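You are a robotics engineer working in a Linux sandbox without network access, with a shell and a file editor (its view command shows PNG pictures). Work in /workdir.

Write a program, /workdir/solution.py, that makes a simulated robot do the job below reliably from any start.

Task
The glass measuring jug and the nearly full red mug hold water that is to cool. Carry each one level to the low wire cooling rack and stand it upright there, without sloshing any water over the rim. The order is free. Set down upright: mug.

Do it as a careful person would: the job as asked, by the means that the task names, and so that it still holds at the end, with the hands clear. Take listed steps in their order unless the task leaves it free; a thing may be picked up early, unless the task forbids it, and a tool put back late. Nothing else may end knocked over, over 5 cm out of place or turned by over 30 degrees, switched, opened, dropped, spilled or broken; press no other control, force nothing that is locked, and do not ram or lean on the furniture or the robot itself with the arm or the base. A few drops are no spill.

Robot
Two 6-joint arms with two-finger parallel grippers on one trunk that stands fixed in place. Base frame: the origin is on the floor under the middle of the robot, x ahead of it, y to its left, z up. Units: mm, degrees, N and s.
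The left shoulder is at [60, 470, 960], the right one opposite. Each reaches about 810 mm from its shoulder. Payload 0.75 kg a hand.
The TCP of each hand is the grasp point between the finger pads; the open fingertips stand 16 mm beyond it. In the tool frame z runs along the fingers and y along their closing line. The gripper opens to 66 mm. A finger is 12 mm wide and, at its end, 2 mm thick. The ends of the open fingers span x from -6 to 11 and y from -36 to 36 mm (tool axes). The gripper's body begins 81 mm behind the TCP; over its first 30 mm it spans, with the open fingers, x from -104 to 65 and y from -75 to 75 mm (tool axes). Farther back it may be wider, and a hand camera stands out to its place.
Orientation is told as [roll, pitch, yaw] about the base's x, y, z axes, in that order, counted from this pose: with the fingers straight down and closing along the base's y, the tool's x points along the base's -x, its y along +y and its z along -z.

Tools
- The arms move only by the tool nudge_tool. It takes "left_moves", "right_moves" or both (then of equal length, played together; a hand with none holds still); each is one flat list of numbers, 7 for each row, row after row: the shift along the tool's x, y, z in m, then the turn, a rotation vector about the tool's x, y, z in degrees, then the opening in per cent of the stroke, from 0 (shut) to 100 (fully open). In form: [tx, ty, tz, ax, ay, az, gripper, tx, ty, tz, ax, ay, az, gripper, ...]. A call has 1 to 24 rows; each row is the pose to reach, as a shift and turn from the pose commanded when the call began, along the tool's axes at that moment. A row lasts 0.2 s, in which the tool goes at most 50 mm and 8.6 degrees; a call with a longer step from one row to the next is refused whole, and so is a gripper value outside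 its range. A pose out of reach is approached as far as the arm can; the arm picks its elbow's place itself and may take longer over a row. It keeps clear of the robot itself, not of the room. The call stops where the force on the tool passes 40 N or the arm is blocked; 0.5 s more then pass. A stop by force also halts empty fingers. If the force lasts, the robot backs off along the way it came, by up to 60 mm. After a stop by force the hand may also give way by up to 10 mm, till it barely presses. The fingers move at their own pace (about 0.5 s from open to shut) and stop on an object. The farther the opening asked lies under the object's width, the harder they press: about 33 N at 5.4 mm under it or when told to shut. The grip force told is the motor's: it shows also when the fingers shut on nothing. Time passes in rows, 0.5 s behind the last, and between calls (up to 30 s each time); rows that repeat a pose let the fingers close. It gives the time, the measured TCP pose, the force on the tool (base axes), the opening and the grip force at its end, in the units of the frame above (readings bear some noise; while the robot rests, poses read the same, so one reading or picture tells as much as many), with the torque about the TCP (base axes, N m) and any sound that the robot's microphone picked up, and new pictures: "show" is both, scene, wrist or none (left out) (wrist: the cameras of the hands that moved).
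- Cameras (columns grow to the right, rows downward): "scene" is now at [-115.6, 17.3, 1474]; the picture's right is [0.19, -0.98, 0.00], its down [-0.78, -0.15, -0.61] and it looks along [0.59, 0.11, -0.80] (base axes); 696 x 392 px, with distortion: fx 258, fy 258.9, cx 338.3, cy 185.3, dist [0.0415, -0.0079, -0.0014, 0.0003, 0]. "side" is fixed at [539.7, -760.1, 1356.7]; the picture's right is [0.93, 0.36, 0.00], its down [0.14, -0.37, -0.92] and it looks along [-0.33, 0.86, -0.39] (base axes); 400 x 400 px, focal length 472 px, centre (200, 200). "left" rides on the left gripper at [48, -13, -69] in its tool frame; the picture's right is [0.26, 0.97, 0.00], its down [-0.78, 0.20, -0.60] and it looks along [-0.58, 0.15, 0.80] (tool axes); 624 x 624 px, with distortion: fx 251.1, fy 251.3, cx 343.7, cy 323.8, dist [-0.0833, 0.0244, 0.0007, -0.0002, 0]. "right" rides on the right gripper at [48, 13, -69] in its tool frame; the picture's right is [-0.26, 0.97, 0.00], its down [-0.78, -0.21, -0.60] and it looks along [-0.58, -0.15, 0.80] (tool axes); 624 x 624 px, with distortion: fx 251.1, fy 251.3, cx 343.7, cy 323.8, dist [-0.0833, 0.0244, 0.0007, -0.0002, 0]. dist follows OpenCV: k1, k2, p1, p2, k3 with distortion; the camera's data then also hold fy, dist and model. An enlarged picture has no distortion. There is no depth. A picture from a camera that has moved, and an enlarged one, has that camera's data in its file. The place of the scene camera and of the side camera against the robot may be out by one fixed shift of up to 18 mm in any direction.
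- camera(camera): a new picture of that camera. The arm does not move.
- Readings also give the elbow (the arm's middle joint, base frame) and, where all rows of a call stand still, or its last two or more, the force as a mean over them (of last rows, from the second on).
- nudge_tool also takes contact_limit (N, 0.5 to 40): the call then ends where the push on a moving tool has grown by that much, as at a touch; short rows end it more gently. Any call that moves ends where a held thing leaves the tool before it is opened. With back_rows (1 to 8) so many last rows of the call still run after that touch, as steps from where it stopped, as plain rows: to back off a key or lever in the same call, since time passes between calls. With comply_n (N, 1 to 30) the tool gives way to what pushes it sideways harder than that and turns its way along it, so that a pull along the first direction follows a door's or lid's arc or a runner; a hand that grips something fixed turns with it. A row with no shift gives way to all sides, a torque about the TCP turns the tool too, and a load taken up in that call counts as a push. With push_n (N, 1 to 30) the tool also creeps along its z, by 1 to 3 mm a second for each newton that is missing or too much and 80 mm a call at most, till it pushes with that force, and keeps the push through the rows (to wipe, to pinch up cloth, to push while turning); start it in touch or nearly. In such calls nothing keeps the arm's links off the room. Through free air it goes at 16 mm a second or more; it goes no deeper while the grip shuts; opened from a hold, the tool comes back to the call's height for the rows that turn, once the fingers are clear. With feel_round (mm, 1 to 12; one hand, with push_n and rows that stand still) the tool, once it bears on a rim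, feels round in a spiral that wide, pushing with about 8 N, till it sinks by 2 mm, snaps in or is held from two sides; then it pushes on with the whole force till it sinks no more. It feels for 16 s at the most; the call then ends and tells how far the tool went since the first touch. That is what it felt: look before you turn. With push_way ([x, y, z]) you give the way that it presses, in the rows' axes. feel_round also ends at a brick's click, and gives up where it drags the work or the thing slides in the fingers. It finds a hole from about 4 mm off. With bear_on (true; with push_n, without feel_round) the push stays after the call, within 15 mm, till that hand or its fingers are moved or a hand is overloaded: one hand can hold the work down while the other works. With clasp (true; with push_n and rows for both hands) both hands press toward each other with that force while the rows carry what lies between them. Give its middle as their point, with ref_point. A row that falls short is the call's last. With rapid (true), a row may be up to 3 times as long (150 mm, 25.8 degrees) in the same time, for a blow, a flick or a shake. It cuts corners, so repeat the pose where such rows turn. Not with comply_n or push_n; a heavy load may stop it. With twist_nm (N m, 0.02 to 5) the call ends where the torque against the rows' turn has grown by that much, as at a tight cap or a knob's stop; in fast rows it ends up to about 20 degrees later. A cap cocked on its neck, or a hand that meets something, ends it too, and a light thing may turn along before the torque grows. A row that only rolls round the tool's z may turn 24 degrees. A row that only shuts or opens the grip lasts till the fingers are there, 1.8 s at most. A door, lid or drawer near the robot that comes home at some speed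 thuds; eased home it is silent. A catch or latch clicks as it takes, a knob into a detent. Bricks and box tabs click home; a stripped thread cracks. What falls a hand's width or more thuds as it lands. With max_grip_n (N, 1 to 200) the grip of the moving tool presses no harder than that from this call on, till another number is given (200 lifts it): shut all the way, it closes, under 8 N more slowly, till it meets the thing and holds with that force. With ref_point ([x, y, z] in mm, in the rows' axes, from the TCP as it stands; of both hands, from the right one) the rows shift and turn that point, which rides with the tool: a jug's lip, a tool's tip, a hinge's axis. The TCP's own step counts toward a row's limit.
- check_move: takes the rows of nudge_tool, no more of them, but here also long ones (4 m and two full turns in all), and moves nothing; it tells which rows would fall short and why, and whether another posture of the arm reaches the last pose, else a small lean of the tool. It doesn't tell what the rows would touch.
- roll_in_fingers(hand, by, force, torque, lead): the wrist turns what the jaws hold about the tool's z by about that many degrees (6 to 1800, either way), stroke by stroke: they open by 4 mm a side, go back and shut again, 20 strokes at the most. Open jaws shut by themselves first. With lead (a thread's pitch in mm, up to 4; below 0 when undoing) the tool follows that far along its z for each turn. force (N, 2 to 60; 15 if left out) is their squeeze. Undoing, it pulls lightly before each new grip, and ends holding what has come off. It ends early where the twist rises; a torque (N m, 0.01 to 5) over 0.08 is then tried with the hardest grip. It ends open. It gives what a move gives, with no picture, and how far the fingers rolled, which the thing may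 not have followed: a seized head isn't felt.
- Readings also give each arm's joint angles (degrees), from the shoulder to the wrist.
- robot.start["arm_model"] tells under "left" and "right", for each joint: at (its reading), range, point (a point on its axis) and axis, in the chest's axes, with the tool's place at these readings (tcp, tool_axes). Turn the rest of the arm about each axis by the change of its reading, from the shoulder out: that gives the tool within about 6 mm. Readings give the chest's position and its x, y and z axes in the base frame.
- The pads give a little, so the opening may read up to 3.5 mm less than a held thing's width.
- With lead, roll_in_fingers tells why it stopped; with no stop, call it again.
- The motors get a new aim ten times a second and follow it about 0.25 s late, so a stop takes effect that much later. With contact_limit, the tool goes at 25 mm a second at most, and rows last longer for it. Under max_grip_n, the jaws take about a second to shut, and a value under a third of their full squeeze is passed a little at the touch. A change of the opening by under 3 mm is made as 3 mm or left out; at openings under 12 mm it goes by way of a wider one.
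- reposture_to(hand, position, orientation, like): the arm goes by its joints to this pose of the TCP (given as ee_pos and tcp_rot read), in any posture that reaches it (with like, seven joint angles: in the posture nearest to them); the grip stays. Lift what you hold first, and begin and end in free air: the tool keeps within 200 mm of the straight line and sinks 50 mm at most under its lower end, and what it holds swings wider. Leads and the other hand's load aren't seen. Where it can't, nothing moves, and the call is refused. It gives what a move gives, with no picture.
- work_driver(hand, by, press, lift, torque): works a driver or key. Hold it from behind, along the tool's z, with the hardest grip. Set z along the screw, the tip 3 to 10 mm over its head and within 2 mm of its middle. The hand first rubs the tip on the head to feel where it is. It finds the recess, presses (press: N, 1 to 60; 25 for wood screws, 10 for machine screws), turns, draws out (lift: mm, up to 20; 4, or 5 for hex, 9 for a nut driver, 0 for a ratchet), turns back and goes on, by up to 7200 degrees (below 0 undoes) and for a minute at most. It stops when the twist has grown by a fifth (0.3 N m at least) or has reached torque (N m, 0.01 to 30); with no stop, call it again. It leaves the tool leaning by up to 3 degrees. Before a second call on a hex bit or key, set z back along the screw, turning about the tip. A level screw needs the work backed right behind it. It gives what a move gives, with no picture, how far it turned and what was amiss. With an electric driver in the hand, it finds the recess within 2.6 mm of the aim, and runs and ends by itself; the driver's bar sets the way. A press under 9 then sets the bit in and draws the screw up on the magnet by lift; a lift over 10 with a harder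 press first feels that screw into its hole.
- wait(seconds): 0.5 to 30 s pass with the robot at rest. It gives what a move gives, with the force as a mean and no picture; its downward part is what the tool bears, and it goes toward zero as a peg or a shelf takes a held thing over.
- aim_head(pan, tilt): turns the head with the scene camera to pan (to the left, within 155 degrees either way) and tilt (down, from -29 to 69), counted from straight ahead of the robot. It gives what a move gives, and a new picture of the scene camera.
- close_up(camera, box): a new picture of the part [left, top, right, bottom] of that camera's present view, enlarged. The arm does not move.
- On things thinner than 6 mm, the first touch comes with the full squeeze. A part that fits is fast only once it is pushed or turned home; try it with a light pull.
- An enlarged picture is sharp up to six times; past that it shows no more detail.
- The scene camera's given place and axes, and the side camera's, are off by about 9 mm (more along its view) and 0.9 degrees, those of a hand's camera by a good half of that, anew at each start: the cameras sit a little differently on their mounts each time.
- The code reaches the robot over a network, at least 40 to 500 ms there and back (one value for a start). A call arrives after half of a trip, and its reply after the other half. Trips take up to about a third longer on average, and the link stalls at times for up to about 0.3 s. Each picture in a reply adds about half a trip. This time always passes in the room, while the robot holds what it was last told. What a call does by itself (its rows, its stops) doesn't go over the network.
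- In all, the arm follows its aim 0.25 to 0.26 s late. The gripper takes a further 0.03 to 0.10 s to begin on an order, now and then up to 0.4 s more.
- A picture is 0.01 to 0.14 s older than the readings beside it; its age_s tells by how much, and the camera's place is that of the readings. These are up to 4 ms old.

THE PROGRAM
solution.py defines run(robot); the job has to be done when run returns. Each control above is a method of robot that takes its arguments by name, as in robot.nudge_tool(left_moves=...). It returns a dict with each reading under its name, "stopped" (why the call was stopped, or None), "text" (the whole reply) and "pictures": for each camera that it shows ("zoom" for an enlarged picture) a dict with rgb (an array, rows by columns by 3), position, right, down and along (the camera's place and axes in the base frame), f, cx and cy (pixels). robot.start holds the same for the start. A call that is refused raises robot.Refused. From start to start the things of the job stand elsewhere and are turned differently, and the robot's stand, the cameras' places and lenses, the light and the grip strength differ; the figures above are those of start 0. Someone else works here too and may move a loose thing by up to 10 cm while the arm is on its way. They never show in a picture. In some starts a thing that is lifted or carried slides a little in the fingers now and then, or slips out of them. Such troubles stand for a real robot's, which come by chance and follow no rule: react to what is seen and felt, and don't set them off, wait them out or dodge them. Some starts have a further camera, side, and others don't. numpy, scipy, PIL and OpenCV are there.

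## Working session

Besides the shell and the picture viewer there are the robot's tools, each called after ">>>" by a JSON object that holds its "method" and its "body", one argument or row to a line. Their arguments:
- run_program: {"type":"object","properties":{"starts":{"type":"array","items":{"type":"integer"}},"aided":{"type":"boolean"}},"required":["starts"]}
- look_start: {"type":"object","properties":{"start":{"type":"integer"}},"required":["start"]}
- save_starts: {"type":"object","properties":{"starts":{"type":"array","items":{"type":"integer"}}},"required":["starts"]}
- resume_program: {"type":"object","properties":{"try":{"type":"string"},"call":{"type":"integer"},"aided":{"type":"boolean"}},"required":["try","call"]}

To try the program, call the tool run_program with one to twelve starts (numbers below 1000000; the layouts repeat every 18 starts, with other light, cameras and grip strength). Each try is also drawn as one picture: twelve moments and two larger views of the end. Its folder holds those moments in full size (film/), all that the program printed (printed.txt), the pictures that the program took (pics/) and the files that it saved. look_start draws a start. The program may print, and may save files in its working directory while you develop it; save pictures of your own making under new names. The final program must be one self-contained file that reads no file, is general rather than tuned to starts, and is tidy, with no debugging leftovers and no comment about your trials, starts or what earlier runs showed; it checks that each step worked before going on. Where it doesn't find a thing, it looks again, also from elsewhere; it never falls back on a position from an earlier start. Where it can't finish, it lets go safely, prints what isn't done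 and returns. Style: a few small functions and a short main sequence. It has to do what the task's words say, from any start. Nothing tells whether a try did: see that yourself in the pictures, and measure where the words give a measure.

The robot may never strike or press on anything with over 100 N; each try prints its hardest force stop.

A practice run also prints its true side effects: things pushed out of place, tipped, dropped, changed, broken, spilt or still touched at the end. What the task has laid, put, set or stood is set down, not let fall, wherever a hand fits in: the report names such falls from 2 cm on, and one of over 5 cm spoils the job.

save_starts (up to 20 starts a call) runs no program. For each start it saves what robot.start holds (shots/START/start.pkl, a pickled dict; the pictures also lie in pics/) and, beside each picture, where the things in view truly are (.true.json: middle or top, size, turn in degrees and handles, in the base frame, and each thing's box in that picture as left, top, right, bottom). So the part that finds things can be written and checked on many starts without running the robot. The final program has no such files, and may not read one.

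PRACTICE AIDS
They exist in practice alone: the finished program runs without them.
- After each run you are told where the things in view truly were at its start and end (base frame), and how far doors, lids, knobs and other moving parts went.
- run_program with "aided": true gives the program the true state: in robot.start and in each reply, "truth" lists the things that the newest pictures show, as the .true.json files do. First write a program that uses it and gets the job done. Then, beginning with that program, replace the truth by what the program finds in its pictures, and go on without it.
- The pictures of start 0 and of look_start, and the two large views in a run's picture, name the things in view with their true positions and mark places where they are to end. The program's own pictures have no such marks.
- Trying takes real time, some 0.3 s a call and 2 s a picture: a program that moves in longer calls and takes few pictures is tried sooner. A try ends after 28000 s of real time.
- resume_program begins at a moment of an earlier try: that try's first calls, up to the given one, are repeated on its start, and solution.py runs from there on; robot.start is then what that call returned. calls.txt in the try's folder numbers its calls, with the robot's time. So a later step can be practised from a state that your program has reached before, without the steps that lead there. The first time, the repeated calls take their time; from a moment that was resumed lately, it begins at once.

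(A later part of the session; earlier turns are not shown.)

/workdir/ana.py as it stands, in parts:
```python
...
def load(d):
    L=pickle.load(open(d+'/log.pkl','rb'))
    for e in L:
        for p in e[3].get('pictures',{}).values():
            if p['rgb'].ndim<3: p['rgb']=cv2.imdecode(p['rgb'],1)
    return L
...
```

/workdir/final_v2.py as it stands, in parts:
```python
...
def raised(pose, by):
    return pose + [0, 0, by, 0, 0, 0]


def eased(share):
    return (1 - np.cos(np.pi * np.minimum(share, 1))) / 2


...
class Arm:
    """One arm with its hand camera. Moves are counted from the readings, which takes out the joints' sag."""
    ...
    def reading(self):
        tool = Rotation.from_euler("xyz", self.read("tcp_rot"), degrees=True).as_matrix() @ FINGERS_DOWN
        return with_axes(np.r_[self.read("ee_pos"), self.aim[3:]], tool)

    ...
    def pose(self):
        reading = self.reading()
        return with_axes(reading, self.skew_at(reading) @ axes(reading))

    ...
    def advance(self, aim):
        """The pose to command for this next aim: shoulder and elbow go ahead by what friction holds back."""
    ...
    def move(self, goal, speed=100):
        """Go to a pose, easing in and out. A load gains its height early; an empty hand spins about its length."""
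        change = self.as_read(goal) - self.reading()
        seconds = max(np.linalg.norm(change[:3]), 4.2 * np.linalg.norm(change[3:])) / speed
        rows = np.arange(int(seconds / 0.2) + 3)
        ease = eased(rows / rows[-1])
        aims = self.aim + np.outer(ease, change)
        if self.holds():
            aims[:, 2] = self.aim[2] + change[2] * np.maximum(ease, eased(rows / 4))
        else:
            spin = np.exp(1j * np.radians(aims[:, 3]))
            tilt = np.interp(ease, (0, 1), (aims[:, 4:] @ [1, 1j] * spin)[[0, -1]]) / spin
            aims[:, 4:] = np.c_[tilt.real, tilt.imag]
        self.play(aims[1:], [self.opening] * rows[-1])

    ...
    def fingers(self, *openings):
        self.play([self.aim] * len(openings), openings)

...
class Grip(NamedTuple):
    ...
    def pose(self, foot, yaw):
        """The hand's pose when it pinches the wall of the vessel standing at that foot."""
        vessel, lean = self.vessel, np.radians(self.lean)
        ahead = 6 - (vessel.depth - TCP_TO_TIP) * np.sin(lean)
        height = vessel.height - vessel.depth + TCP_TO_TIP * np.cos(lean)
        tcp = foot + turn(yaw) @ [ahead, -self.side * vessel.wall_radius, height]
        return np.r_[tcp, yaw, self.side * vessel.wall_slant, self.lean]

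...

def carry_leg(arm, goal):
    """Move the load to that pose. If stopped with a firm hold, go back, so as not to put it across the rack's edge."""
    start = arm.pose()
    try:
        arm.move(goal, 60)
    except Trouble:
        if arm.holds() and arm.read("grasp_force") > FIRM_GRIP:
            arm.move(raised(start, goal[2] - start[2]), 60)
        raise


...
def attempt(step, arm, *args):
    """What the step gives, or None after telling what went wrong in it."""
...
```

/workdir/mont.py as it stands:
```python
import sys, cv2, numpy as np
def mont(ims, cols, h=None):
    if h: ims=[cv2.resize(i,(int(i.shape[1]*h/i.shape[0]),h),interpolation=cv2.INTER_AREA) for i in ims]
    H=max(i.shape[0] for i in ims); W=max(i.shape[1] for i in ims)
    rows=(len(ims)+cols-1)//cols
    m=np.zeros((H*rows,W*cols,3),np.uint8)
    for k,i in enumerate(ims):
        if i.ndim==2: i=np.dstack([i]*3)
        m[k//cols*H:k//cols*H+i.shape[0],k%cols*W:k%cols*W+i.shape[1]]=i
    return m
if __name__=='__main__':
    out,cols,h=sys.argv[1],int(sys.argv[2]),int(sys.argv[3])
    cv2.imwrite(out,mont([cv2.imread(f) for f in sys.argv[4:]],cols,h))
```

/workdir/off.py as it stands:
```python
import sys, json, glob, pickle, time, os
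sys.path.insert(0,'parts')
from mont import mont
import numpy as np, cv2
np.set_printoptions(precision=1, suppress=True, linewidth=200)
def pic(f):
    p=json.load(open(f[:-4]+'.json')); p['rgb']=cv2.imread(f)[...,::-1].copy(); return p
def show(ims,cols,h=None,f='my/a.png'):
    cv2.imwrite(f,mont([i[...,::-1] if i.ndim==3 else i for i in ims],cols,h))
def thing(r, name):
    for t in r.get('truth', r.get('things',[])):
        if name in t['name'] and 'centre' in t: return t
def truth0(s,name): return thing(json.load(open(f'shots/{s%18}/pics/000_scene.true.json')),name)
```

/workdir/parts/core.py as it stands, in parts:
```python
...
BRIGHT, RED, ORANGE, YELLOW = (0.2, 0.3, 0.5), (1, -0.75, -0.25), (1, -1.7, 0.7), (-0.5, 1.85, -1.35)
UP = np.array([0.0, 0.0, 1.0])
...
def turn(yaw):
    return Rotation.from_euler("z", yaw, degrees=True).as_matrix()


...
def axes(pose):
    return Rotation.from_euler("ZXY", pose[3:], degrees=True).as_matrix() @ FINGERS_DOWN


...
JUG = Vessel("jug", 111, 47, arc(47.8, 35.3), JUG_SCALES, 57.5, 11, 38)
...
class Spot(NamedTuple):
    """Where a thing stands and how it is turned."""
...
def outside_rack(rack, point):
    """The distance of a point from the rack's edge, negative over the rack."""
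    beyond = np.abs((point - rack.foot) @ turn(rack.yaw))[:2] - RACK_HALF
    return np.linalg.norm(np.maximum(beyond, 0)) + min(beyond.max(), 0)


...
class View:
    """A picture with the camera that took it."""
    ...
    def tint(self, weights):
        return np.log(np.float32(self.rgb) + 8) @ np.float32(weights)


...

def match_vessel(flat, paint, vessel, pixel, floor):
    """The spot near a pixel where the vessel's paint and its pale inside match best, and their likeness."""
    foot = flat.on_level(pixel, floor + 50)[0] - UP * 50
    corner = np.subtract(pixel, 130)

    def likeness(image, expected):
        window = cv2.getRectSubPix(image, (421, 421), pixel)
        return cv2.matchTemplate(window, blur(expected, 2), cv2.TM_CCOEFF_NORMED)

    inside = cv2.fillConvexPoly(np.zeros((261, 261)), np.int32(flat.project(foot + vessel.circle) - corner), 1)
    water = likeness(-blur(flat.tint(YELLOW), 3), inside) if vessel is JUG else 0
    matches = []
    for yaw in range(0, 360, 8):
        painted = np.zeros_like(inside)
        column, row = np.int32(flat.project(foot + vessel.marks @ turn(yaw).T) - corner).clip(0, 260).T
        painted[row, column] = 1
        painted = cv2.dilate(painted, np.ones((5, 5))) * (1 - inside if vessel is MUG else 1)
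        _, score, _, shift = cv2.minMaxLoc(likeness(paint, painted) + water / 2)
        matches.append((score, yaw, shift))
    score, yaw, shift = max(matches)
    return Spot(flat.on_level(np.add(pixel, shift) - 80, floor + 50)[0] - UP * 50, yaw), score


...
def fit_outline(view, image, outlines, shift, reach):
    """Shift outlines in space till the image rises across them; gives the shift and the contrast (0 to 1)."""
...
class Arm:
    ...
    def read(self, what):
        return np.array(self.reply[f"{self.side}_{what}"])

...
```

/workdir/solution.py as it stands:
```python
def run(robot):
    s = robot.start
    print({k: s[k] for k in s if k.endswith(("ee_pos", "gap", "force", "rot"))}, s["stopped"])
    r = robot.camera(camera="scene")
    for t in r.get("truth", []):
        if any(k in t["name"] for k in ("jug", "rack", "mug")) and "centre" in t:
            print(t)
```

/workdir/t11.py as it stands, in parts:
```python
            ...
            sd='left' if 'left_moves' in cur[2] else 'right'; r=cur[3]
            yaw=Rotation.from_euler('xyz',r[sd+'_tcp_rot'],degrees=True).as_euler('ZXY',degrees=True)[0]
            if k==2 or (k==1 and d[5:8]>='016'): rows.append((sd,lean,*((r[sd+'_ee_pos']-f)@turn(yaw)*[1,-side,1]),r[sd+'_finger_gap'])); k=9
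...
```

View /workdir/m204.png

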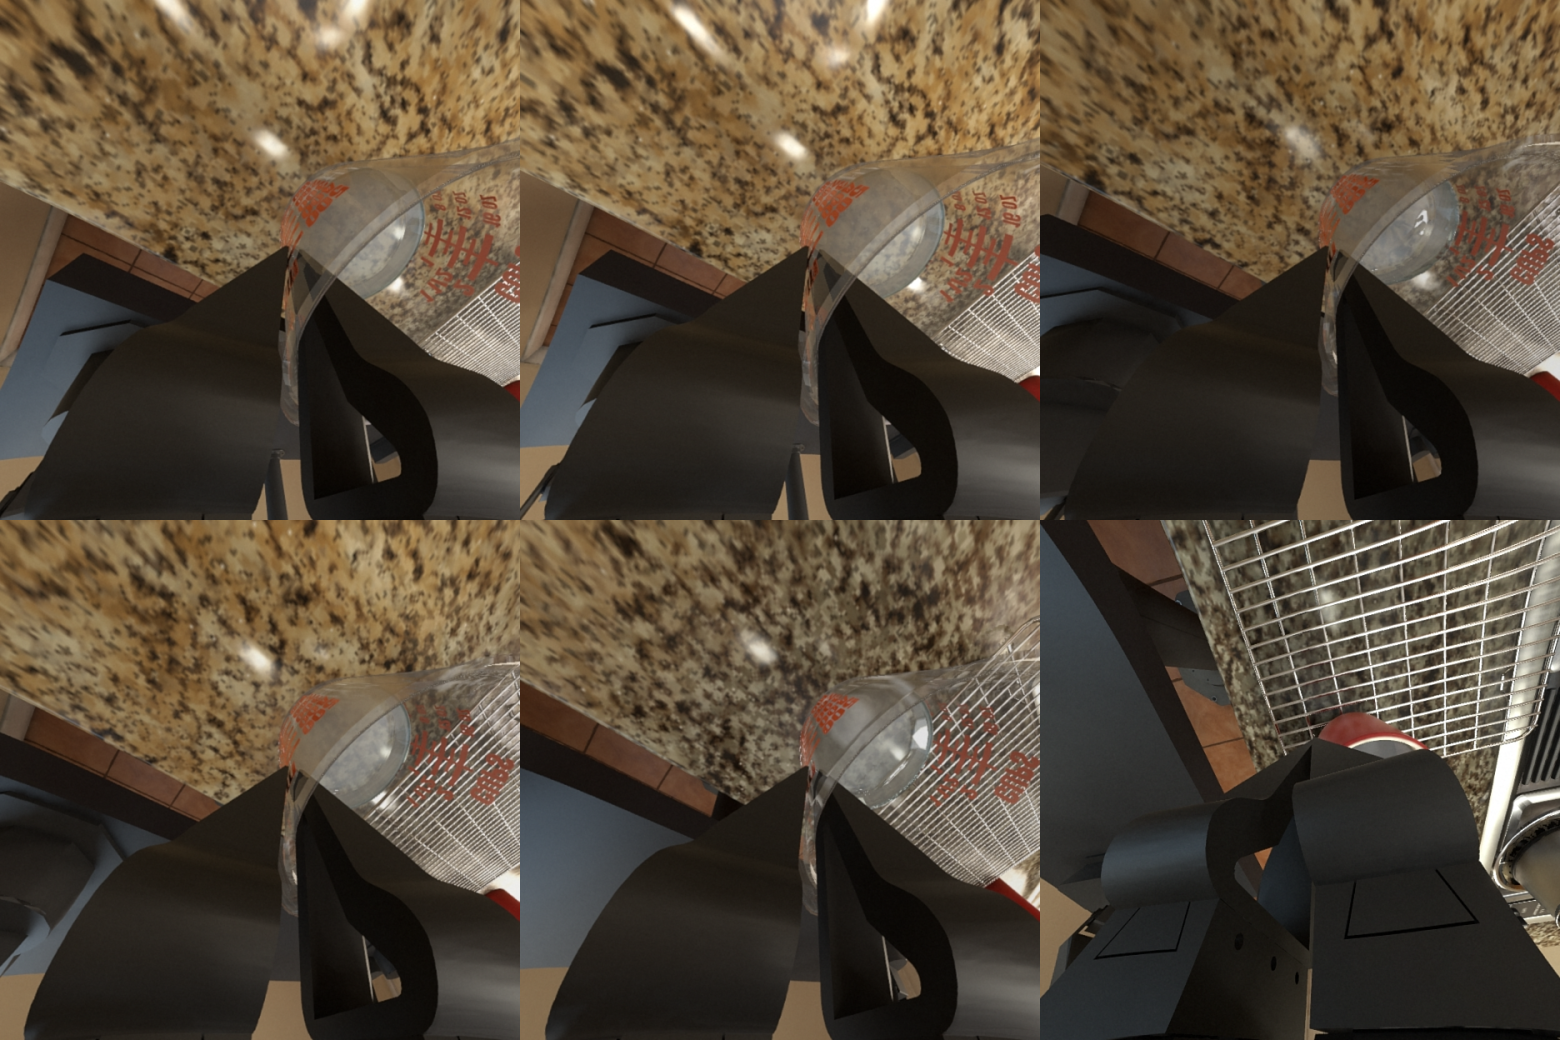

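```bash
cd /workdir && grep -H -E "slid|left the" runs/0[012]*/printed.txt runs/030*/printed.txt | grep -v "02[2-9]_" | cut -c1-130; cat parts/core.py parts/devlog.py > solution.py; cat lifts.py | head -50; ls runs | cut -d_ -f1 | sort | uniq -c | paste -sd' '; ls runs/*/log.pkl | cut -d/ -f2 | paste -sd' '
```

```text
runs/005_start1/printed.txt: 74.4 l lift [ 318.  481. 1074.  135.   35.   -8.] err [ 0.1  0.  -9.8] [-1.   0.7 -0.1] Fz 0.4 gap 0.
runs/005_start2/printed.txt: 38.1 r carry [ 470. -172. 1053.  195.   35.    0.] err [  41.3 -150.8   -4.3] [ -0.1   1.5 -18.3] Fz 
runs/005_start4/printed.txt: 43.0 r carry [ 461. -145. 1053.  198.   35.    0.] err [-11.2 -31.1   4.3] [ 0.5 -0.1 -2.6] Fz -2.2 g
runs/010_start0/printed.txt:transfer: stopped in row 8 (right hand): the held thing left the tool; the commanded pose is now the m
runs/011_start2/printed.txt:transfer: the jug slid 11 mm in the fingers
runs/012_start10/printed.txt:transfer: the jug slid 10 mm in the fingers
runs/012_start10/printed.txt:transfer: stopped in row 7 (right hand): the held thing left the tool; the commanded pose is now the 
runs/012_start10/printed.txt:transfer: stopped in row 4 (right hand): the held thing left the tool; the commanded pose is now the 
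runs/012_start12/printed.txt:transfer: the jug slid 20 mm in the fingers
runs/012_start14/printed.txt:transfer: the jug slid 11 mm in the fingers
runs/012_start14/printed.txt:transfer: the mug slid 6 mm in the fingers
runs/012_start14/printed.txt:transfer: the mug slid 4 mm in the fingers
runs/012_start14/printed.txt:transfer: the mug slid 6 mm in the fingers
runs/012_start16/printed.txt:transfer: the mug slid 8 mm in the fingers
runs/013_start14/printed.txt:transfer: stopped in row 2 (right hand): the held thing left the tool; the commanded pose is now the 
runs/013_start14/printed.txt:transfer: the mug slid 3 mm in the fingers
runs/013_start14/printed.txt:transfer: stopped in row 7 (right hand): the held thing left the tool; the commanded pose is now the 
runs/013_start14/printed.txt:transfer: stopped in row 7 (right hand): the held thing left the tool; the commanded pose is now the 
runs/013_start14/printed.txt:transfer: stopped in row 14 (right hand): the held thing left the tool; the commanded pose is now the
runs/013_start9/printed.txt:transfer: the jug slid 18 mm in the fingers
runs/013_start9/printed.txt:transfer: the jug slid 7 mm in the fingers
runs/013_start9/printed.txt:transfer: the mug slid 5 mm in the fingers
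runs/014_start12/printed.txt:transfer: the jug slid 17 mm in the fingers
runs/014_start12/printed.txt:transfer: the jug slid 14 mm in the fingers
runs/014_start12/printed.txt:transfer: the jug slid 16 mm in the fingers
runs/014_start14/printed.txt:transfer: the mug slid 10 mm in the fingers
runs/016_start12/printed.txt:transfer: the jug slid 22 mm in the fingers
runs/016_start14/printed.txt:transfer: stopped in row 8 (right hand): the held thing left the tool; the commanded pose is now the 
runs/016_start14/printed.txt:transfer: the mug slid 6 mm in the fingers
runs/016_start14/printed.txt:transfer: the mug slid 5 mm in the fingers
runs/016_start14/printed.txt:transfer: the mug slid 12 mm in the fingers
runs/018_start17/printed.txt:transfer: the mug slid 8 mm in the fingers
runs/021_start116/printed.txt:transfer: stopped in row 11 (left hand): the held thing left the tool; the commanded pose is now the
runs/021_start250613/printed.txt:transfer: stopped in row 15 (right hand): the held thing left the tool; the commanded pose is now
runs/030_start204/printed.txt:transfer: stopped in row 10 (right hand): the held thing left the tool; the commanded pose is now th
runs/030_start206/printed.txt:transfer: the mug slid 14 mm in the fingers
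runs/030_start211/printed.txt:transfer: stopped in row 8 (right hand): the held thing left the tool; the commanded pose is now the
from off import *
for d in sys.argv[1:]:
    if not os.path.exists(d+'/log.pkl'): continue
    L=pickle.load(open(d+'/log.pkl','rb')); cur=None; out=[]
    for n,st,kw,r in L:
        if n!='nudge_tool': continue
        sd='left' if 'left_moves' in kw else 'right'; name='jug' if sd=='left' else 'mug'; t=thing(r,name)
        if 'pinch' in st and 'fingers' in st:
            cur=dict(name=name,gap=r[sd+'_finger_gap'],F=r[sd+'_grasp_force'],z0=t and r[sd+'_ee_pos'][2]-t['centre'][2],s=[],t0=r['time'],t=0); out.append(cur)
        elif cur and ('carry' in st or 'set_down' in st):
            cur['t']=r['time']-cur['t0']
            if r['stopped']: cur['s'].append('OUT')
            elif t and cur['z0']:
                s=round(r[sd+'_ee_pos'][2]-t['centre'][2]-cur['z0'])
                if 'carry' in st or (cur['s'] and s>cur['s'][-1]+2): cur['s'].append(s)
    for c in out: print(d[5:],c['name'],'gap',c['gap'],'F',c['F'],f"{c['t']:.0f}s",*c['s'])
      1 002       1 003       1 004       6 005       1 006       1 007      12 008      10 009       2 010       6 011      12 012       6 013       6 014       3 015       6 016       2 017       3 018       2 019      12 020      12 021       1 022       1 023       1 024       1 025       1 026       8 027       1 028       1 029      12 030       1 031       1 032       1 033
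005_start1 005_start3 005_start4 005_start5 006_start3 007_start3 008_start0 008_start1 008_start10 008_start11 008_start2 008_start3 008_start4 008_start5 008_start6 008_start7 008_start8 008_start9 009_start12 009_start13 009_start14 009_start15 009_start16 009_start17 009_start19 009_start22 009_start24 009_start26 010_start0 010_start3 011_start0 011_start1 011_start2 011_start4 011_start5 011_start6 012_start10 012_start11 012_start12 012_start13 012_start14 012_start16 012_start17 012_start5 012_start6 012_start7 012_start8 012_start9 013_start14 013_start15 013_start17 013_start5 013_start7 013_start9 014_start0 014_start10 014_start12 014_start14 014_start16 014_start9 015_start15 015_start17 015_start8 016_start11 016_start12 016_start14 016_start16 016_start3 016_start7 017_start1 017_start13 018_start1 018_start13 018_start17 019_start1 019_start17 027_start100 027_start101 027_start102 027_start103 027_start104 027_start105 027_start106 027_start107
```

>>> {"method": "run_program", "body": {
  "starts": [204,206,211,210],
  "aided": true
}}

```text
start 204: the program ran to its end; ended at 157 s after 89 calls; force stops 0; side effects: none; picture: runs/034_start204/film.png
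truly, at the start (base frame, mm): glass measuring jug middle [390.0, 424.0, 965.0], turned 9.0 degrees; cooling rack top [469.0, 24.0, 928.0], turned 93.0 degrees; mug middle [408.0, -329.0, 957.0], turned -89.0 degrees; cooling rack middle [469.0, 24.0, 919.0], turned 93.0 degrees
truly, at the end (base frame, mm): glass measuring jug middle [397.0, 130.0, 983.0], turned 15.0 degrees; cooling rack top [469.0, 24.0, 928.0], turned 93.0 degrees; mug middle [433.0, -102.0, 975.0], turned -90.0 degrees
truly, parts that move: stand mixer whisk turns from 0 (shut) to 360 (open) degrees: 0 at the start, 0 to 0 on the way, 0 at the end; stand mixer speed dial turns from 0 (shut) to 180 (open) degrees: 0 at the start, 0 to 0 on the way, 0 at the end

start 206: the program ran to its end; ended at 153 s after 91 calls; force stops 0; side effects: none; picture: runs/034_start206/film.png
truly, at the start (base frame, mm): glass measuring jug middle [517.0, 370.0, 965.0], turned 90.0 degrees; cooling rack top [435.0, 34.0, 928.0], turned -77.0 degrees; mug middle [510.0, -264.0, 957.0], turned -92.0 degrees; cooling rack middle [435.0, 34.0, 919.0], turned -77.0 degrees
truly, at the end (base frame, mm): glass measuring jug middle [346.0, 100.0, 983.0], turned 63.0 degrees; cooling rack top [435.0, 34.0, 928.0], turned -77.0 degrees; mug middle [409.0, -105.0, 975.0], turned -96.0 degrees
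truly, parts that move: stand mixer whisk turns from 0 (shut) to 360 (open) degrees: 0 at the start, 0 to 0 on the way, 0 at the end; near left burner knob turns from 0 (shut) to 200 (open) degrees: 0 at the start, 0 to 0 on the way, 0 at the end; stand mixer speed dial turns from 0 (shut) to 180 (open) degrees: 0 at the start, 0 to 0 on the way, 0 at the end

start 211: the program ran to its end; ended at 168 s after 95 calls; force stops 0; side effects: none; picture: runs/034_start211/film.png
truly, at the start (base frame, mm): glass measuring jug middle [425.0, 399.0, 965.0], turned 107.0 degrees; cooling rack top [383.0, 66.0, 928.0], turned 97.0 degrees; mug middle [310.0, -273.0, 957.0], turned -56.0 degrees; cooling rack middle [383.0, 66.0, 919.0], turned 97.0 degrees
truly, at the end (base frame, mm): glass measuring jug middle [343.0, 158.0, 983.0], turned 86.0 degrees; cooling rack top [383.0, 66.0, 928.0], turned 97.0 degrees; mug middle [379.0, -53.0, 975.0], turned -59.0 degrees; clear bowl cover middle [710.0, 591.0, 1142.0], turned -90.0 degrees; near left burner knob middle [621.0, -619.0, 926.0], turned to 0.0 degrees (shut 0.0, open 200.0); stand mixer whisk middle [710.0, 597.0, 1314.0], turned to 0.0 degrees (shut 0.0, open 360.0); steel mixer bowl middle [718.0, 566.0, 1029.0], turned -71.0 degrees; milk pan middle [710.0, -415.0, 973.0], turned 45.0 degrees
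truly, parts that move: near left burner knob turns from 0 (shut) to 200 (open) degrees: 0 at the start, 0 to 0 on the way, 0 at the end; stand mixer whisk turns from 0 (shut) to 360 (open) degrees: 0 at the start, 0 to 0 on the way, 0 at the end; stand mixer speed dial turns from 0 (shut) to 180 (open) degrees: 0 at the start, 0 to 0 on the way, 0 at the end

start 210: the program ran to its end; ended at 174 s after 93 calls; force stops 0; side effects: none; picture: runs/034_start210/film.png
truly, at the start (base frame, mm): glass measuring jug middle [398.0, 459.0, 965.0], turned -13.0 degrees; cooling rack top [397.0, -25.0, 928.0], turned 85.0 degrees; mug middle [363.0, -299.0, 957.0], turned 9.0 degrees; cooling rack middle [397.0, -25.0, 919.0], turned 85.0 degrees; stand mixer plug middle [590.0, 928.0, 1090.0], turned 0.0 degrees; stand mixer speed dial middle [655.0, 762.0, 1080.0], turned to 0.0 degrees (shut 0.0, open 180.0); stand mixer cord middle [618.0, 886.0, 950.0]; stand mixer middle [710.0, 647.0, 1054.0], turned -90.0 degrees; clear bowl cover middle [710.0, 541.0, 1142.0], turned -90.0 degrees; stand mixer head middle [710.0, 755.0, 1304.0], turned to 58.0 degrees (shut 0.0, open 58.0)
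truly, at the end (base frame, mm): glass measuring jug middle [366.0, 90.0, 983.0], turned -102.0 degrees; cooling rack top [397.0, -25.0, 928.0], turned 85.0 degrees; mug middle [356.0, -120.0, 975.0], turned 11.0 degrees; clear bowl cover middle [710.0, 541.0, 1142.0], turned -90.0 degrees; near left burner knob middle [621.0, -669.0, 926.0], turned to 0.0 degrees (shut 0.0, open 200.0); stand mixer whisk middle [710.0, 547.0, 1314.0], turned to 0.0 degrees (shut 0.0, open 360.0); stand mixer speed dial middle [655.0, 762.0, 1080.0], turned to 0.0 degrees (shut 0.0, open 180.0); milk pan middle [710.0, -465.0, 973.0], turned 45.0 degrees; steel mixer bowl middle [719.0, 516.0, 1029.0], turned -71.0 degrees
truly, parts that move: stand mixer speed dial turns from 0 (shut) to 180 (open) degrees: 0 at the start, 0 to 0 on the way, 0 at the end; stand mixer head turns from 0 (shut) to 58 (open) degrees: 58 at the start, 58 to 58 on the way, 58 at the end; near left burner knob turns from 0 (shut) to 200 (open) degrees: 0 at the start, 0 to 0 on the way, 0 at the end; stand mixer whisk turns from 0 (shut) to 360 (open) degrees: 0 at the start, 0 to 0 on the way, 0 at the end
```

```bash
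cd /workdir && cp parts/core.py solution.py; for d in runs/034_* runs/027_* runs/019_* runs/018_* runs/016_*; do echo -n "$d: "; awk '/choose_grip/{g=$2} /pinch>fingers/{printf "\n   %s side %s:", $3, g; on=1} /set_down|let_go/{on=0} on&&/fit_outline/{s=$0; sub(/.* d /,"",s); printf " %s;", s}' $d/notes.txt; echo; done | cut -c1-220; cat off.py
```

```text
runs/034_start204: 
   l side 1: [ 3.8 -7.2 -1.6] c 0.51; [-0.6 -7.4  8.2] c 0.40; [ -0.8 -10.2   3.8] c 0.40; [ 1.  -8.8  4.4] c 0.41;
   r side 1: [-0.6  0.4  0.4] c 0.60; [ 0.   0.6 11. ] c 0.61; [ 0.  0. 10.] c 0.60;
runs/034_start206: 
   l side -1: [-1.   0.   1.4] c 0.64; [-0.2 -0.2  8.8] c 0.65; [-0.4 -0.4  8.8] c 0.62;
   r side 1: [-0.4 -2.4  0. ] c 0.61; [ 0.6 -0.6  9.2] c 0.61;
runs/034_start210: 
   l side -1: [-1.4 -0.4  0.4] c 0.61; [-0.2 -0.4 10.2] c 0.63; [-2.   0.4 12. ] c 0.58; [-1.2  0.   8.8] c 0.61; [-2.   1.2  9.4] c 0.57;
   r side -1: [-0.2 -0.8  0.2] c 0.63; [ 0.   0.8 10.6] c 0.62;
runs/034_start211: 
   l side -1: [-1.  -0.8  0.8] c 0.74; [0.4 0.  9.4] c 0.75; [ 0.  -0.4 10.6] c 0.74;
   r side 1: [1.2 0.  1. ] c 0.64; [ 0.4 -0.2  9.8] c 0.64; [0.6 0.  9.8] c 0.64;
runs/027_start100: 
   l side -1: [1.4 1.2 2. ] c 0.75; [ 2.2 -3.2  4.4] c 0.77; [ 0.6 -1.8  4.2] c 0.76; [ 1.8 -3.   1.4] c 0.78;
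   l side -1: [-2.8  1.2  4. ] c 0.58; [ 2.  -3.   8.6] c 0.69;
   r side 1: [ 0.  -0.4  0.4] c 0.62; [ 0.2 -0.2 10.2] c 0.63; [-0.4  0.   9.2] c 0.63;
runs/027_start101: 
   l side -1: [1.2 1.  1.8] c 0.72; [ 0.2 -0.8 11.6] c 0.71; [ 0.4 -0.2 10.6] c 0.72;
   l side -1: [1.2 1.2 0.2] c 0.64; [-1.4 -0.2 13. ] c 0.64;
   r side 1: [-0.2  0.   0.2] c 0.58; [0.2 0.  9.4] c 0.58;
runs/027_start102: 
   l side -1: [-0.6  0.2  2.6] c 0.55; [ 1.  -0.2  9.8] c 0.56; [1.6 0.  9.2] c 0.54; [8.8 2.4 0.6] c 0.47; [4.4 0.  5.2] c 0.52;
   l side -1: [ 2.6  1.  -0.8] c 0.52; [-0.8 -1.2 12.8] c 0.56;
   r side -1: [ 0.4 -1.   0.2] c 0.61; [ 0.2  0.  10. ] c 0.61;
runs/027_start103: 
   l side -1: [-1.4  0.6  2.8] c 0.69; [0.4 0.  8.2] c 0.71; [-0.2  0.   9.8] c 0.67;
   l side -1: [-2.4  1.   4.6] c 0.58; [-0.2 -0.2  9.8] c 0.59;
   r side 1: [ 1.2 -0.6  0.2] c 0.61; [ 0.  -0.6 10. ] c 0.61; [-0.2 -0.2  9.8] c 0.61;
runs/027_start104: 
   l side 1: [ 2.4 -9.6 -4.2] c 0.51; [-0.4  0.8 11. ] c 0.45; [-0.4  1.8 11.8] c 0.43;
   l side 1: [-0.2 -5.2 -4.4] c 0.45; [-0.4 -5.6  4.8] c 0.42; [14.6  7.8 -3.8] c 0.10; [ 1.8 -5.8  3.6] c 0.42;
   r side -1: [-1.  -0.4 -0.4] c 0.62; [-0.2  0.8  9.8] c 0.62; [-0.4  1.4  9.2] c 0.63;
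runs/027_start105: 
   l side -1: [ 2.4 -0.2  0. ] c 0.75; [-0.4  0.2 11.4] c 0.73; [-1.  -0.4 12.8] c 0.75;
   l side 1: [ 3.4 -5.2 -0.4] c 0.39; [ 2.8 -6.4  8.8] c 0.37;
   r side 1: [-0.8  1.2 -0.2] c 0.70; [ 0.4  0.2 10.2] c 0.70; [ 0.2  0.8 10. ] c 0.69;
runs/027_start106: 
   l side -1: [-1.4  3.4  4.2] c 0.67; [ 2.2 -0.4  9.6] c 0.72; [ 3.2 -1.4  8.6] c 0.73;
   l side -1: [ 3.   0.6 -0.4] c 0.60; [-1.8  0.8 12. ] c 0.69;
   r side -1: [ 0.6 -2.   0.8] c 0.58; [ 0.   0.2 10. ] c 0.58; [ 0.4  0.4 10. ] c 0.58;
runs/027_start107: 
   l side -1: [-2.   3.8  5.6] c 0.57; [-0.8  0.8  6.4] c 0.63; [-2.2  0.   6. ] c 0.53;
   l side -1: [ 2.4 -2.6 -1.2] c 0.62; [-0.2  0.2 10.6] c 0.59;
   r side 1: [-1.   2.2  1. ] c 0.47; [-1.   2.  10.8] c 0.47; [-0.8  2.6 11.2] c 0.45;
runs/019_start1: 
   l side -1: [ 0.  -3.  -0.2] c 0.71; [ 8.2 -4.  -3.8] c 0.09; [-1.2  0.6 12. ] c 0.72; [-2.2  1.2 10.8] c 0.70;
   r side 1: [ 0.6  1.  -0.2] c 0.67; [ 0.6 -0.2  4.2] c 0.59; [ 0.2 -0.4  5.2] c 0.61;
runs/019_start17: 
   l side -1: [-3.4  2.   4.4] c 0.60; [15.2 10.8  3.8] c 0.10; [-3.6 -2.6  0.8] c 0.54; [-6.2 -2.6  1.4] c 0.55;
   r side 1: [-0.6  0.2  0.6] c 0.64; [0.  0.  8.8] c 0.63; [ 0.2 -0.4  8.6] c 0.63;
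runs/018_start1: 
   l side -1: [-1.6 -3.8 -1. ] c 0.72; [ 8.4 -3.  -3.8] c 0.09; [-2.8  0.6  8. ] c 0.72; [-3.   0.4  8.4] c 0.74;
   r side 1: [ 0.   2.4 -0.2] c 0.68; [1.2 0.2 4.4] c 0.56; [1.2 0.6 5. ] c 0.56;
runs/018_start13: 
   l side -1: [ 2.   0.  -0.2] c 0.74; [ 8.4 -8.4 -1.4] c 0.10; [-2.   0.  12.4] c 0.75; [-1.8 -0.6 10.8] c 0.76;
   r side 1: [-2.   4.8  1.6] c 0.66; [0.4 0.  9.8] c 0.64; [0.2 0.6 8.8] c 0.66;
runs/018_start17: 
   r side 1: [0.2 1.8 0.2] c 0.65; [ 0.2  0.2 10. ] c 0.63; [ 0.   0.2 10.8] c 0.64;
   l side -1: [-3.2 10.6  9.6] c 0.54; [12.8  0.8  3.8] c 0.10; [-6.2 -2.2  3.2] c 0.56; [-8.2 -7.2 -1.6] c 0.57;
   r side 1: [0.8 2.6 0.2] c 0.66; [1.  0.6 2.4] c 0.56;
runs/016_start11: 
   l side -1: [-2.   2.   3.6] c 0.68; [-1.4 -0.2 11.2] c 0.66; [-0.8  0.  11.2] c 0.61;
   r side 1: [ 0.2  1.8 -0.6] c 0.64; [0.2 0.  9. ] c 0.62;
runs/016_start12: 
   l side -1: [-2.  -0.6  2.8] c 0.58; [ 0.2 -0.2  7.2] c 0.59; [  3.4   4.4 -11.8] c 0.61;
   l side -1: [ 2.2 -0.4 -0.8] c 0.59; [-1.2 -1.  13.2] c 0.63; [ 1. -1.  9.] c 0.62; [ 0.8 -2.6  7.2] c 0.59;
   r side -1: [ 3.2 -1.4  1.8] c 0.61; [ 0.4 -0.2 10.6] c 0.58;
runs/016_start14: 
   l side 1: [ 4.  -6.8 -3.8] c 0.45; [  8.8 -15.2  -1.2] c 0.42; [-1.4 -1.6 12.8] c 0.43;
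   r side -1: [ 3.4 -1.2  1.2] c 0.63; [-0.4 -0.2  8.8] c 0.63;
   r side -1: [ 2.6  0.2 -0.6] c 0.63; [-1.4  1.4  3.8] c 0.55;
   r side -1: [ 4.4 -0.2  0. ] c 0.63; [-0.8  1.6  4.8] c 0.62;
   r side -1: [ 3.2 -0.8  0. ] c 0.62; [ 0.6  1.  -2.4] c 0.65;
   r side -1: [ 2.4 -0.8  0.4] c 0.62; [ 0.   0.  10.2] c 0.61; [ 1.6  0.6 11.2] c 0.63;
runs/016_start16: 
   l side -1: [-1.   1.2  1.6] c 0.67; [-0.4  0.8  7.8] c 0.65; [-0.2  1.   7.2] c 0.67;
   r side -1: [-1.  -1.   0.2] c 0.67; [3.  3.  5.4] c 0.54; [2.  3.4 6.2] c 0.55;
runs/016_start3: 
   l side -1: [-1.6 -0.8  1. ] c 0.66; [ 0.8 -0.2 11. ] c 0.65; [ 1.4 -0.6 10.6] c 0.65; [ 0.4 -0.6 11.6] c 0.60;
   r side -1: [ 0.8 -1.8  0.6] c 0.62; [-0.2  0.4 10.2] c 0.62; [ 0.2  0.6 10.2] c 0.62;
runs/016_start7: 
   l side -1: [-2.4  1.6  2.2] c 0.60; [ 0.2 -0.8  9.2] c 0.62; [0.4 0.  9.8] c 0.60; [ 0.  -0.8 10.8] c 0.60;
   r side 1: [1.  2.2 0. ] c 0.62; [ 0.4  0.  10.6] c 0.62; [-0.6  0.   9.4] c 0.63;
import sys, json, glob, pickle, time, os
sys.path.insert(0,'parts')
from mont import mont
import numpy as np, cv2
np.set_printoptions(precision=1, suppress=True, linewidth=200)
def pic(f):
    p=json.load(open(f[:-4]+'.json')); p['rgb']=cv2.imread(f)[...,::-1].copy(); return p
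def show(ims,cols,h=None,f='my/a.png'):
    cv2.imwrite(f,mont([i[...,::-1] if i.ndim==3 else i for i in ims],cols,h))
def thing(r, name):
    for t in r.get('truth', r.get('things',[])):
        if name in t['name'] and 'centre' in t: return t
def truth0(s,name): return thing(json.load(open(f'shots/{s%18}/pics/000_scene.true.json')),name)
```

```bash
cd /workdir && for d in 019_start1 018_start13 019_start17; do grep -n -B4 -A4 -E "c 0.(09|10)" runs/$d/notes.txt | cut -c1-170 | head -12; ls runs/$d/pics | grep png | head -26 | paste -sd' '; done
```

```text
1-#1 3s l park>settle>move [ 300.5  542.4 1173. ] j [-19  87 107 -17] |F| 13 Fz -9 gap 66.1  [365. 503. 965.] 108.0 tilt 0
2-#2 5s r park>settle>move [ 300.3 -540.7 1172.6] j [-19  87 107 -16] |F| 15 Fz -12 gap 66.1  [ 440. -171.  957.] -123.0 tilt 0
3:    fit_outline [351.8 139.4 906.4] d [ 1.8 -4.6 -3.6] c 0.09
4-    find_rack Spot(foot=array([351.8, 139.4, 910. ]), yaw=np.float64(96.25)) NEW
5-    find_rack kept
6-    find_rack kept
7-#15 20s l search>look_down>move [ 324.8  513.  1164.2] j [-17  91 104  91] |F| 7 Fz 7 gap 66.1  [365. 503. 965.] 108.0 tilt 0
--
64-#70 155s l transfer>pinch>fingers [ 299.2  513.7 1010.5] j [-25 125  74  68] |F| 3 Fz -0 gap 4.0  [363. 500. 966.] 105.0 tilt 2
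65-    fit_outline [356.1 508.4 919. ] d [ 0.  -3.  -0.2] c 0.71
66-#72 157s l carry>settle>move [ 296.5  513.  1017. ] j [-26 124  76  69] |F| 16 Fz -16 gap 4.0  [359. 499. 972.] 105.0 tilt 0
67-#73 158s l carry>settle>move [ 299.6  514.8 1022.3] j [-26 123  76  69] |F| 16 Fz -16 gap 4.0  [363. 501. 978.] 105.0 tilt 1
000_left.png 000_right.png 000_scene.png 000_side.png 003_scene.png 004_zoom.png 005_zoom.png 006_zoom.png 007_scene.png 008_zoom.png 009_zoom.png 010_zoom.png 011_scene.png 012_zoom.png 013_zoom.png 014_zoom.png 018_left.png 021_left.png 023_left.png 027_left.png 030_left.png 033_left.png 036_left.png 042_right.png 045_right.png 048_right.png
46-#52 114s l pinch>settle>move [362.5 422.5 998.4] j [-16 120  63  87] |F| 7 Fz 7 gap 65.9  [425. 399. 965.] 107.0 tilt 0
47-#53 117s l transfer>pinch>fingers [362.3 423.1 995.6] j [-16 120  63  87] |F| 5 Fz 5 gap 4.8  [425. 400. 967.] 107.0 tilt 3
48-    fit_outline [422.2 413.8 909.4] d [ 2.   0.  -0.2] c 0.74
49-#55 119s l carry>settle>move [ 362.9  423.9 1004.6] j [-16 118  65  87] |F| 16 Fz -16 gap 4.8  [425. 400. 976.] 107.0 tilt 3
50:    fit_outline [396.4  74.6 908.6] d [ 8.4 -8.4 -1.4] c 0.10
51-    find_rack Spot(foot=array([396.4,  74.6, 910. ]), yaw=np.float64(97.5)) NEW
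52-    fit_outline [420.8 414.6 920.8] d [-2.   0.  12.4] c 0.75
53-#58 122s l transfer>carry>move [ 345.8  380.8 1005.5] j [-18 120  65  93] |F| 17 Fz -4 gap 4.8  [406. 353. 976.] 103.0 tilt 2
54-    find_rack kept
--
68-    fit_outline [338.3 172.8 930. ] d [ 50.4 -28.6  10. ] c 0.74
69-    find_yaw 244
000_left.png 000_right.png 000_scene.png 000_side.png 004_scene.png 005_zoom.png 006_zoom.png 007_zoom.png 008_scene.png 009_zoom.png 010_zoom.png 011_zoom.png 012_scene.png 013_zoom.png 014_zoom.png 015_zoom.png 018_left.png 021_left.png 024_left.png 027_left.png 031_right.png 035_right.png 038_scene.png 039_left.png 042_left.png 043_left.png
63-    fit_outline [538.7 328.5 910.4] d [-3.4  2.   4.4] c 0.60
64-#70 166s l carry>settle>move [483.9 329.  997.1] j [10 93 67 79] |F| 17 Fz -15 gap 8.6  [546. 345. 966.] -111.0 tilt 2
65-#71 167s l carry>settle>move [485.3 329.  999.4] j [10 93 67 80] |F| 14 Fz -14 gap 8.6  [546. 346. 967.] -110.0 tilt 4
66-#72 168s l carry>settle>move [ 487.5  328.4 1002.7] j [10 92 67 80] |F| 16 Fz -16 gap 8.9  [547. 345. 968.] -110.0 tilt 6
67:    fit_outline [462.2   3.8 913.8] d [15.2 10.8  3.8] c 0.10
68-    find_rack Spot(foot=array([462.2,   3.8, 910. ]), yaw=np.float64(88.25)) NEW
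69-    fit_outline [536.7 326.2 911.3] d [-3.6 -2.6  0.8] c 0.54
70-#75 172s l transfer>carry>move [ 465.9  287.4 1011.6] j [ 6 95 64 86] |F| 24 Fz -4 gap 9.2  [524. 305. 974.] -109.0 tilt 8
71-    find_rack kept
000_left.png 000_right.png 000_scene.png 000_side.png 004_scene.png 005_zoom.png 006_zoom.png 007_zoom.png 008_scene.png 009_zoom.png 010_zoom.png 011_zoom.png 012_scene.png 013_zoom.png 014_zoom.png 015_zoom.png 019_left.png 022_left.png 025_left.png 028_left.png 031_left.png 034_left.png 037_left.png 040_left.png 043_left.png 049_right.png
```

```bash
cd /workdir && cat > t_slide.py <<'E'
from off import *
from core import *
P='runs/030_start204/pics/'
v0=View(pic(P+'029_left.png'))
f0,c=fit_outline(v0,25*v0.tint(RED),JUG.circle[None],np.array([370,424,910.]),(40,40,16)); print(f0,c)
rel=(f0-v0.place)@v0.axes
for k in ('033','037','040','044'):
    v=View(pic(P+k+'_left.png')); e=v.place+v.axes@rel
    f,c=fit_outline(v,25*v.tint(RED),JUG.circle[None],e-10*UP,(12,12,16)); print(k,f-e,round(c,2))
E
python3 t_slide.py
cat > t_gap.py <<'E'
from off import *
from core import *
import re
def vec(s): return np.array([float(x) for x in re.findall(r'-?\d+\.?\d*',s)])
OFF={'jug':-18,'mug':-19}
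for d in sys.argv[1:]:
    L=pickle.load(open(d+'/log.pkl','rb'))
    tr=None
    for n,st,kw,r in L:
        tr=tr or thing(r,'rack')
    R=Spot(np.r_[tr['centre'][:2],910],tr['yaw'])
    lines=open(d+'/notes.txt').read().split('\n'); head={}; done=set()
    for i,l in enumerate(lines):
        if 'find_rack Spot' in l:
            x=vec(l.replace('float64','')); rack=Spot(x[:3],x[3])
        if 'match_vessel' in l:
            head[l.split()[1]]=vec(l)[:3]
        if 'pinch>fingers' in l:
            name='jug' if l.split()[2]=='l' else 'mug'
            if name in done: continue
            done.add(name)
            t=vec(l.split('gap')[1])[1:]
            hand=vec(lines[i+1])[:3]
            print(d[5:],name,'true c',t[:2],t[3],'hand-c',((hand-t[:3])@turn(t[3]))[:2],'| out true(c) %.0f hand %.0f head %.0f'%(outside_rack(R,t[:3]),outside_rack(rack,hand),outside_rack(rack,head[name])))
E
python3 t_gap.py runs/034_* runs/027_* runs/016_*; cat margin.py
```

```text
[405.4 407.2 909.8] 0.4091737
033 [ 0.6  5.4 -0.6] 0.44
037 [  8.2  -4.2 -20.4] 0.51
040 [  2.6  -2.2 -19. ] 0.44
044 [  2.8  -0.2 -18. ] 0.39
034_start204 jug true c [391. 420.] 7.0 hand-c [18.6 -8.6] | out true(c) 200 hand 194 head 227
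034_start204 mug true c [ 408. -329.] -88.0 hand-c [-19.4  -1.6] | out true(c) 149 hand 128 head 121
034_start206 jug true c [518. 370.] 90.0 hand-c [18.  1.] | out true(c) 112 hand 136 head 122
034_start206 mug true c [ 509. -267.] -96.0 hand-c [-17.7  -1.5] | out true(c) 110 hand 89 head 79
034_start210 jug true c [397. 459.] -13.0 hand-c [12.6 -1.2] | out true(c) 282 hand 288 head 296
034_start210 mug true c [ 362. -299.] 9.0 hand-c [-14.9  -4.5] | out true(c) 76 hand 75 head 79
034_start211 jug true c [424. 399.] 107.0 hand-c [14.2  2.3] | out true(c) 126 hand 140 head 148
034_start211 mug true c [ 311. -273.] -57.0 hand-c [-19.5  -2. ] | out true(c) 128 hand 112 head 103
027_start100 jug true c [448. 437.] 75.0 hand-c [19.8  0.6] | out true(c) 187 hand 197 head 199
027_start100 mug true c [ 490. -307.] -84.0 hand-c [-20.7  -1. ] | out true(c) 157 hand 145 head 149
027_start101 jug true c [446. 317.] 82.0 hand-c [18.5 -0.1] | out true(c) 132 hand 145 head 147
027_start101 mug true c [ 311. -346.] -86.0 hand-c [-16.1   2.5] | out true(c) 77 hand 68 head 66
027_start102 jug true c [398. 460.] -12.0 hand-c [12.2  0.1] | out true(c) 283 hand 287 head 284
027_start102 mug true c [ 363. -300.] 9.0 hand-c [-15.6  -3.9] | out true(c) 77 hand 79 head 72
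027_start103 jug true c [424. 400.] 108.0 hand-c [15.3  0.9] | out true(c) 127 hand 160 head 146
027_start103 mug true c [ 310. -274.] -59.0 hand-c [-18.3  -1.6] | out true(c) 129 hand 96 head 108
027_start104 jug true c [437. 413.] 31.0 hand-c [ 17.4 -12.3] | out true(c) 163 hand 153 head 188
027_start104 mug true c [ 387. -315.] -172.0 hand-c [-18.2   0.1] | out true(c) 165 hand 138 head 139
027_start105 jug true c [457. 382.] -122.0 hand-c [16.4  2.8] | out true(c) 132 hand 118 head 110
027_start105 mug true c [ 417. -277.] -67.0 hand-c [-20.7  -0.2] | out true(c) 127 hand 106 head 104
027_start106 jug true c [348. 538.] -74.0 hand-c [22.6 -0.6] | out true(c) 169 hand 168 head 131
027_start106 mug true c [ 308. -160.] 175.0 hand-c [-14.2   0.9] | out true(c) 114 hand 90 head 100
027_start107 jug true c [550. 346.] -109.0 hand-c [16.1 -0.8] | out true(c) 164 hand 150 head 142
027_start107 mug true c [ 454. -326.] 30.0 hand-c [-21.5  -0.5] | out true(c) 111 hand 123 head 136
016_start11 jug true c [444. 317.] 82.0 hand-c [18.1  2. ] | out true(c) 132 hand 152 head 140
016_start11 mug true c [ 313. -344.] -82.0 hand-c [-17.1   1.9] | out true(c) 75 hand 59 head 62
016_start12 jug true c [398. 459.] -13.0 hand-c [10.7 -0.2] | out true(c) 282 hand 292 head 277
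016_start12 mug true c [ 366. -300.] 4.0 hand-c [-14.8  -4.8] | out true(c) 77 hand 72 head 76
016_start14 jug true c [437. 415.] 33.0 hand-c [ 19.9 -11.4] | out true(c) 165 hand 151 head 175
016_start14 mug true c [ 392. -314.] -179.0 hand-c [-16.8   1.1] | out true(c) 164 hand 179 head 153
016_start16 jug true c [347. 536.] -77.0 hand-c [24.4 -1.4] | out true(c) 167 hand 127 head 143
016_start16 mug true c [ 307. -160.] 177.0 hand-c [-14.2  -0.2] | out true(c) 114 hand 133 head 111
016_start3 jug true c [391. 449.] 135.0 hand-c [16.1  0.2] | out true(c) 219 hand 228 head 241
016_start3 mug true c [ 467. -267.] -5.0 hand-c [-12.1  -2. ] | out true(c) 100 hand 103 head 106
016_start7 jug true c [455. 317.] 62.0 hand-c [17.5  1.3] | out true(c) 185 hand 202 head 184
016_start7 mug true c [ 522. -402.] 78.0 hand-c [-16.9   0.6] | out true(c) 115 hand 131 head 137
import sys,numpy as np
sys.path.insert(0,'parts')
from core import *
def margin(s,jug,rack,mug):
    R=Spot(np.r_[rack[:2],910.],rack[2]); j=np.r_[jug[:2],0]+20*way(jug[2]); m=np.r_[mug[:2],0]-19*way(mug[2])
    print(s,'foot edge inside rack edge: jug %.0f mug %.0f'%(-outside_rack(R,j)-47,-outside_rack(R,m)-39),'apart %.0f'%np.linalg.norm(j-m),np.int32((j-R.foot)@turn(R.yaw))[:2],np.int32((m-R.foot)@turn(R.yaw))[:2])
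for line in sys.stdin:
    v=np.float64(line.split()); margin(int(v[0]),v[1:4],v[4:7],v[7:10])
```

```bash
cd /workdir && python3 - <<'E'
s=open('t_gap.py').read()
s=s.replace("OFF={'jug':-18,'mug':-19}","OFF={'jug':17,'mug':-19}; E={'jug':[],'mug':[]}")
i=s.index("            print(d[5:]")
s=s[:i]+'''            T=outside_rack(R,t[:3]+OFF[name]*way(t[3]))
            E[name].append((outside_rack(rack,hand)-T,outside_rack(rack,head[name])-T,T))
for k in E:
    e=np.array(E[k]); print(k); print(np.int32(np.rint(e.T))); print(e.mean(0),e.std(0))
'''
open('t_gap.py','w').write(s)
E
python3 t_gap.py runs/034_* runs/027_* runs/016_* runs/015_*
```

```text
jug
[[ -7   7   8  -2  -7  -4   6  17 -19   0  15   3   4  12 -23 -24  -4   1]
 [ 26  -7  17   6  -4  -2   3   3  17  -8 -23  -6  -8  -3   0  -8   9 -17]
 [201 129 280 142 203 149 281 143 172 118 154 147 149 280 174 151 232 201]]
[ -0.9  -0.2 183.6] [11.6 11.7 51.6]
mug
[[ -2  -3  -5   2   7   9  -3 -15 -25  -3 -20   1   2  -7  16  23   6  -3  12  21  18]
 [ -9 -13  -2  -7  11   7  -9  -4 -23  -5 -10  14   5  -4 -10   2   9   3  15  16  -4]
 [130  92  81 111 138  59  82 111 162 110 110 121  57  80 164 109  97 134 106 123  86]]
[  1.5  -0.9 107.7] [12.3 10.1 28.2]
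```

```bash
cd /workdir && cat > hop.py <<'E'
"""usage: hop.py TRY SIDE trial [trial ...]; trial = speed,rise_rows,release_row,clearance,nearer"""
import sys,pickle,numpy as np
d,side=sys.argv[1:3]
L=pickle.load(open(f'runs/{d}/log.pkl','rb'))
P=lambda r:{side+'_ee_pos':r[side+'_ee_pos'],side+'_tcp_rot':r[side+'_tcp_rot']}
mv=[(i,st,r) for i,(n,st,kw,r) in enumerate(L) if n=='nudge_tool' and side+'_moves' in kw]
k=max(j for j,(i,st,r) in enumerate(mv) if 'carry_leg' in st)
z0=[r for i,st,r in mv[:k] if 'pinch' in st][-1][side+'_ee_pos'][2]
print('resume at call',mv[k][0])
src=open('final_v2.py').read().replace('eased(rows / 4)','eased(rows / RISE)')
open('/tmp/hop_trials','w').write('\n'.join(sys.argv[3:]))
open('solution.py','w').write(src+f'''
def run(robot):
    global RISE
    t=open('/tmp/hop_trials').read().split(); open('/tmp/hop_trials','w').write('\\n'.join(t[1:]))
    speed,RISE,row,clear,nearer=map(float,t[0].split(','))
    side={side!r}
    robot.start['arm_model']={{side:{{'point':[0,[60,470 if side=='left' else -470,0]]}}}} if 'arm_model' not in robot.start else robot.start['arm_model']
    arm=Arm(robot,side); arm.opening=0; now=arm.reading()
    def rd(r):
        arm.reply=r; x=arm.reading(); arm.reply=robot.start; return x
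    arm.aim=rd({P(mv[k-2][2])}); arm.advance(now); goal=rd({P(mv[k][2])}); goal[2]={z0}+18+clear
    if nearer:
        p=now+(goal-now)*nearer/np.linalg.norm((goal-now)[:2]); p[2]={z0}+12; arm.move(p,60)
    play=arm.play
    def p2(aims,op):
        print('trial',t[0],'rows',len(aims),end=' ')
        play(aims,[19 if i>=row else 0 for i in range(len(aims))])
    arm.play=p2
    attempt(Arm.move,arm,goal,speed); arm.play=play
    def tell():
        for x in robot.camera(camera='scene')['truth']:
            if ('jug' if side=='left' else 'mug') in x['name']: print(x['centre'],'tilt',x['tilt'],end=' ')
    print('F %.0f'%np.linalg.norm(arm.read('contact_force')),end=' '); tell()
    if row<50:
        arm.fingers(30,40,50); arm.move(raised(arm.pose(),40),40); tell()
''')
E
python3 hop.py 034_start211 right 130,1.5,99,12,0 130,1.5,4,12,0 130,1.5,3,12,0
```

```text
resume at call 76
```

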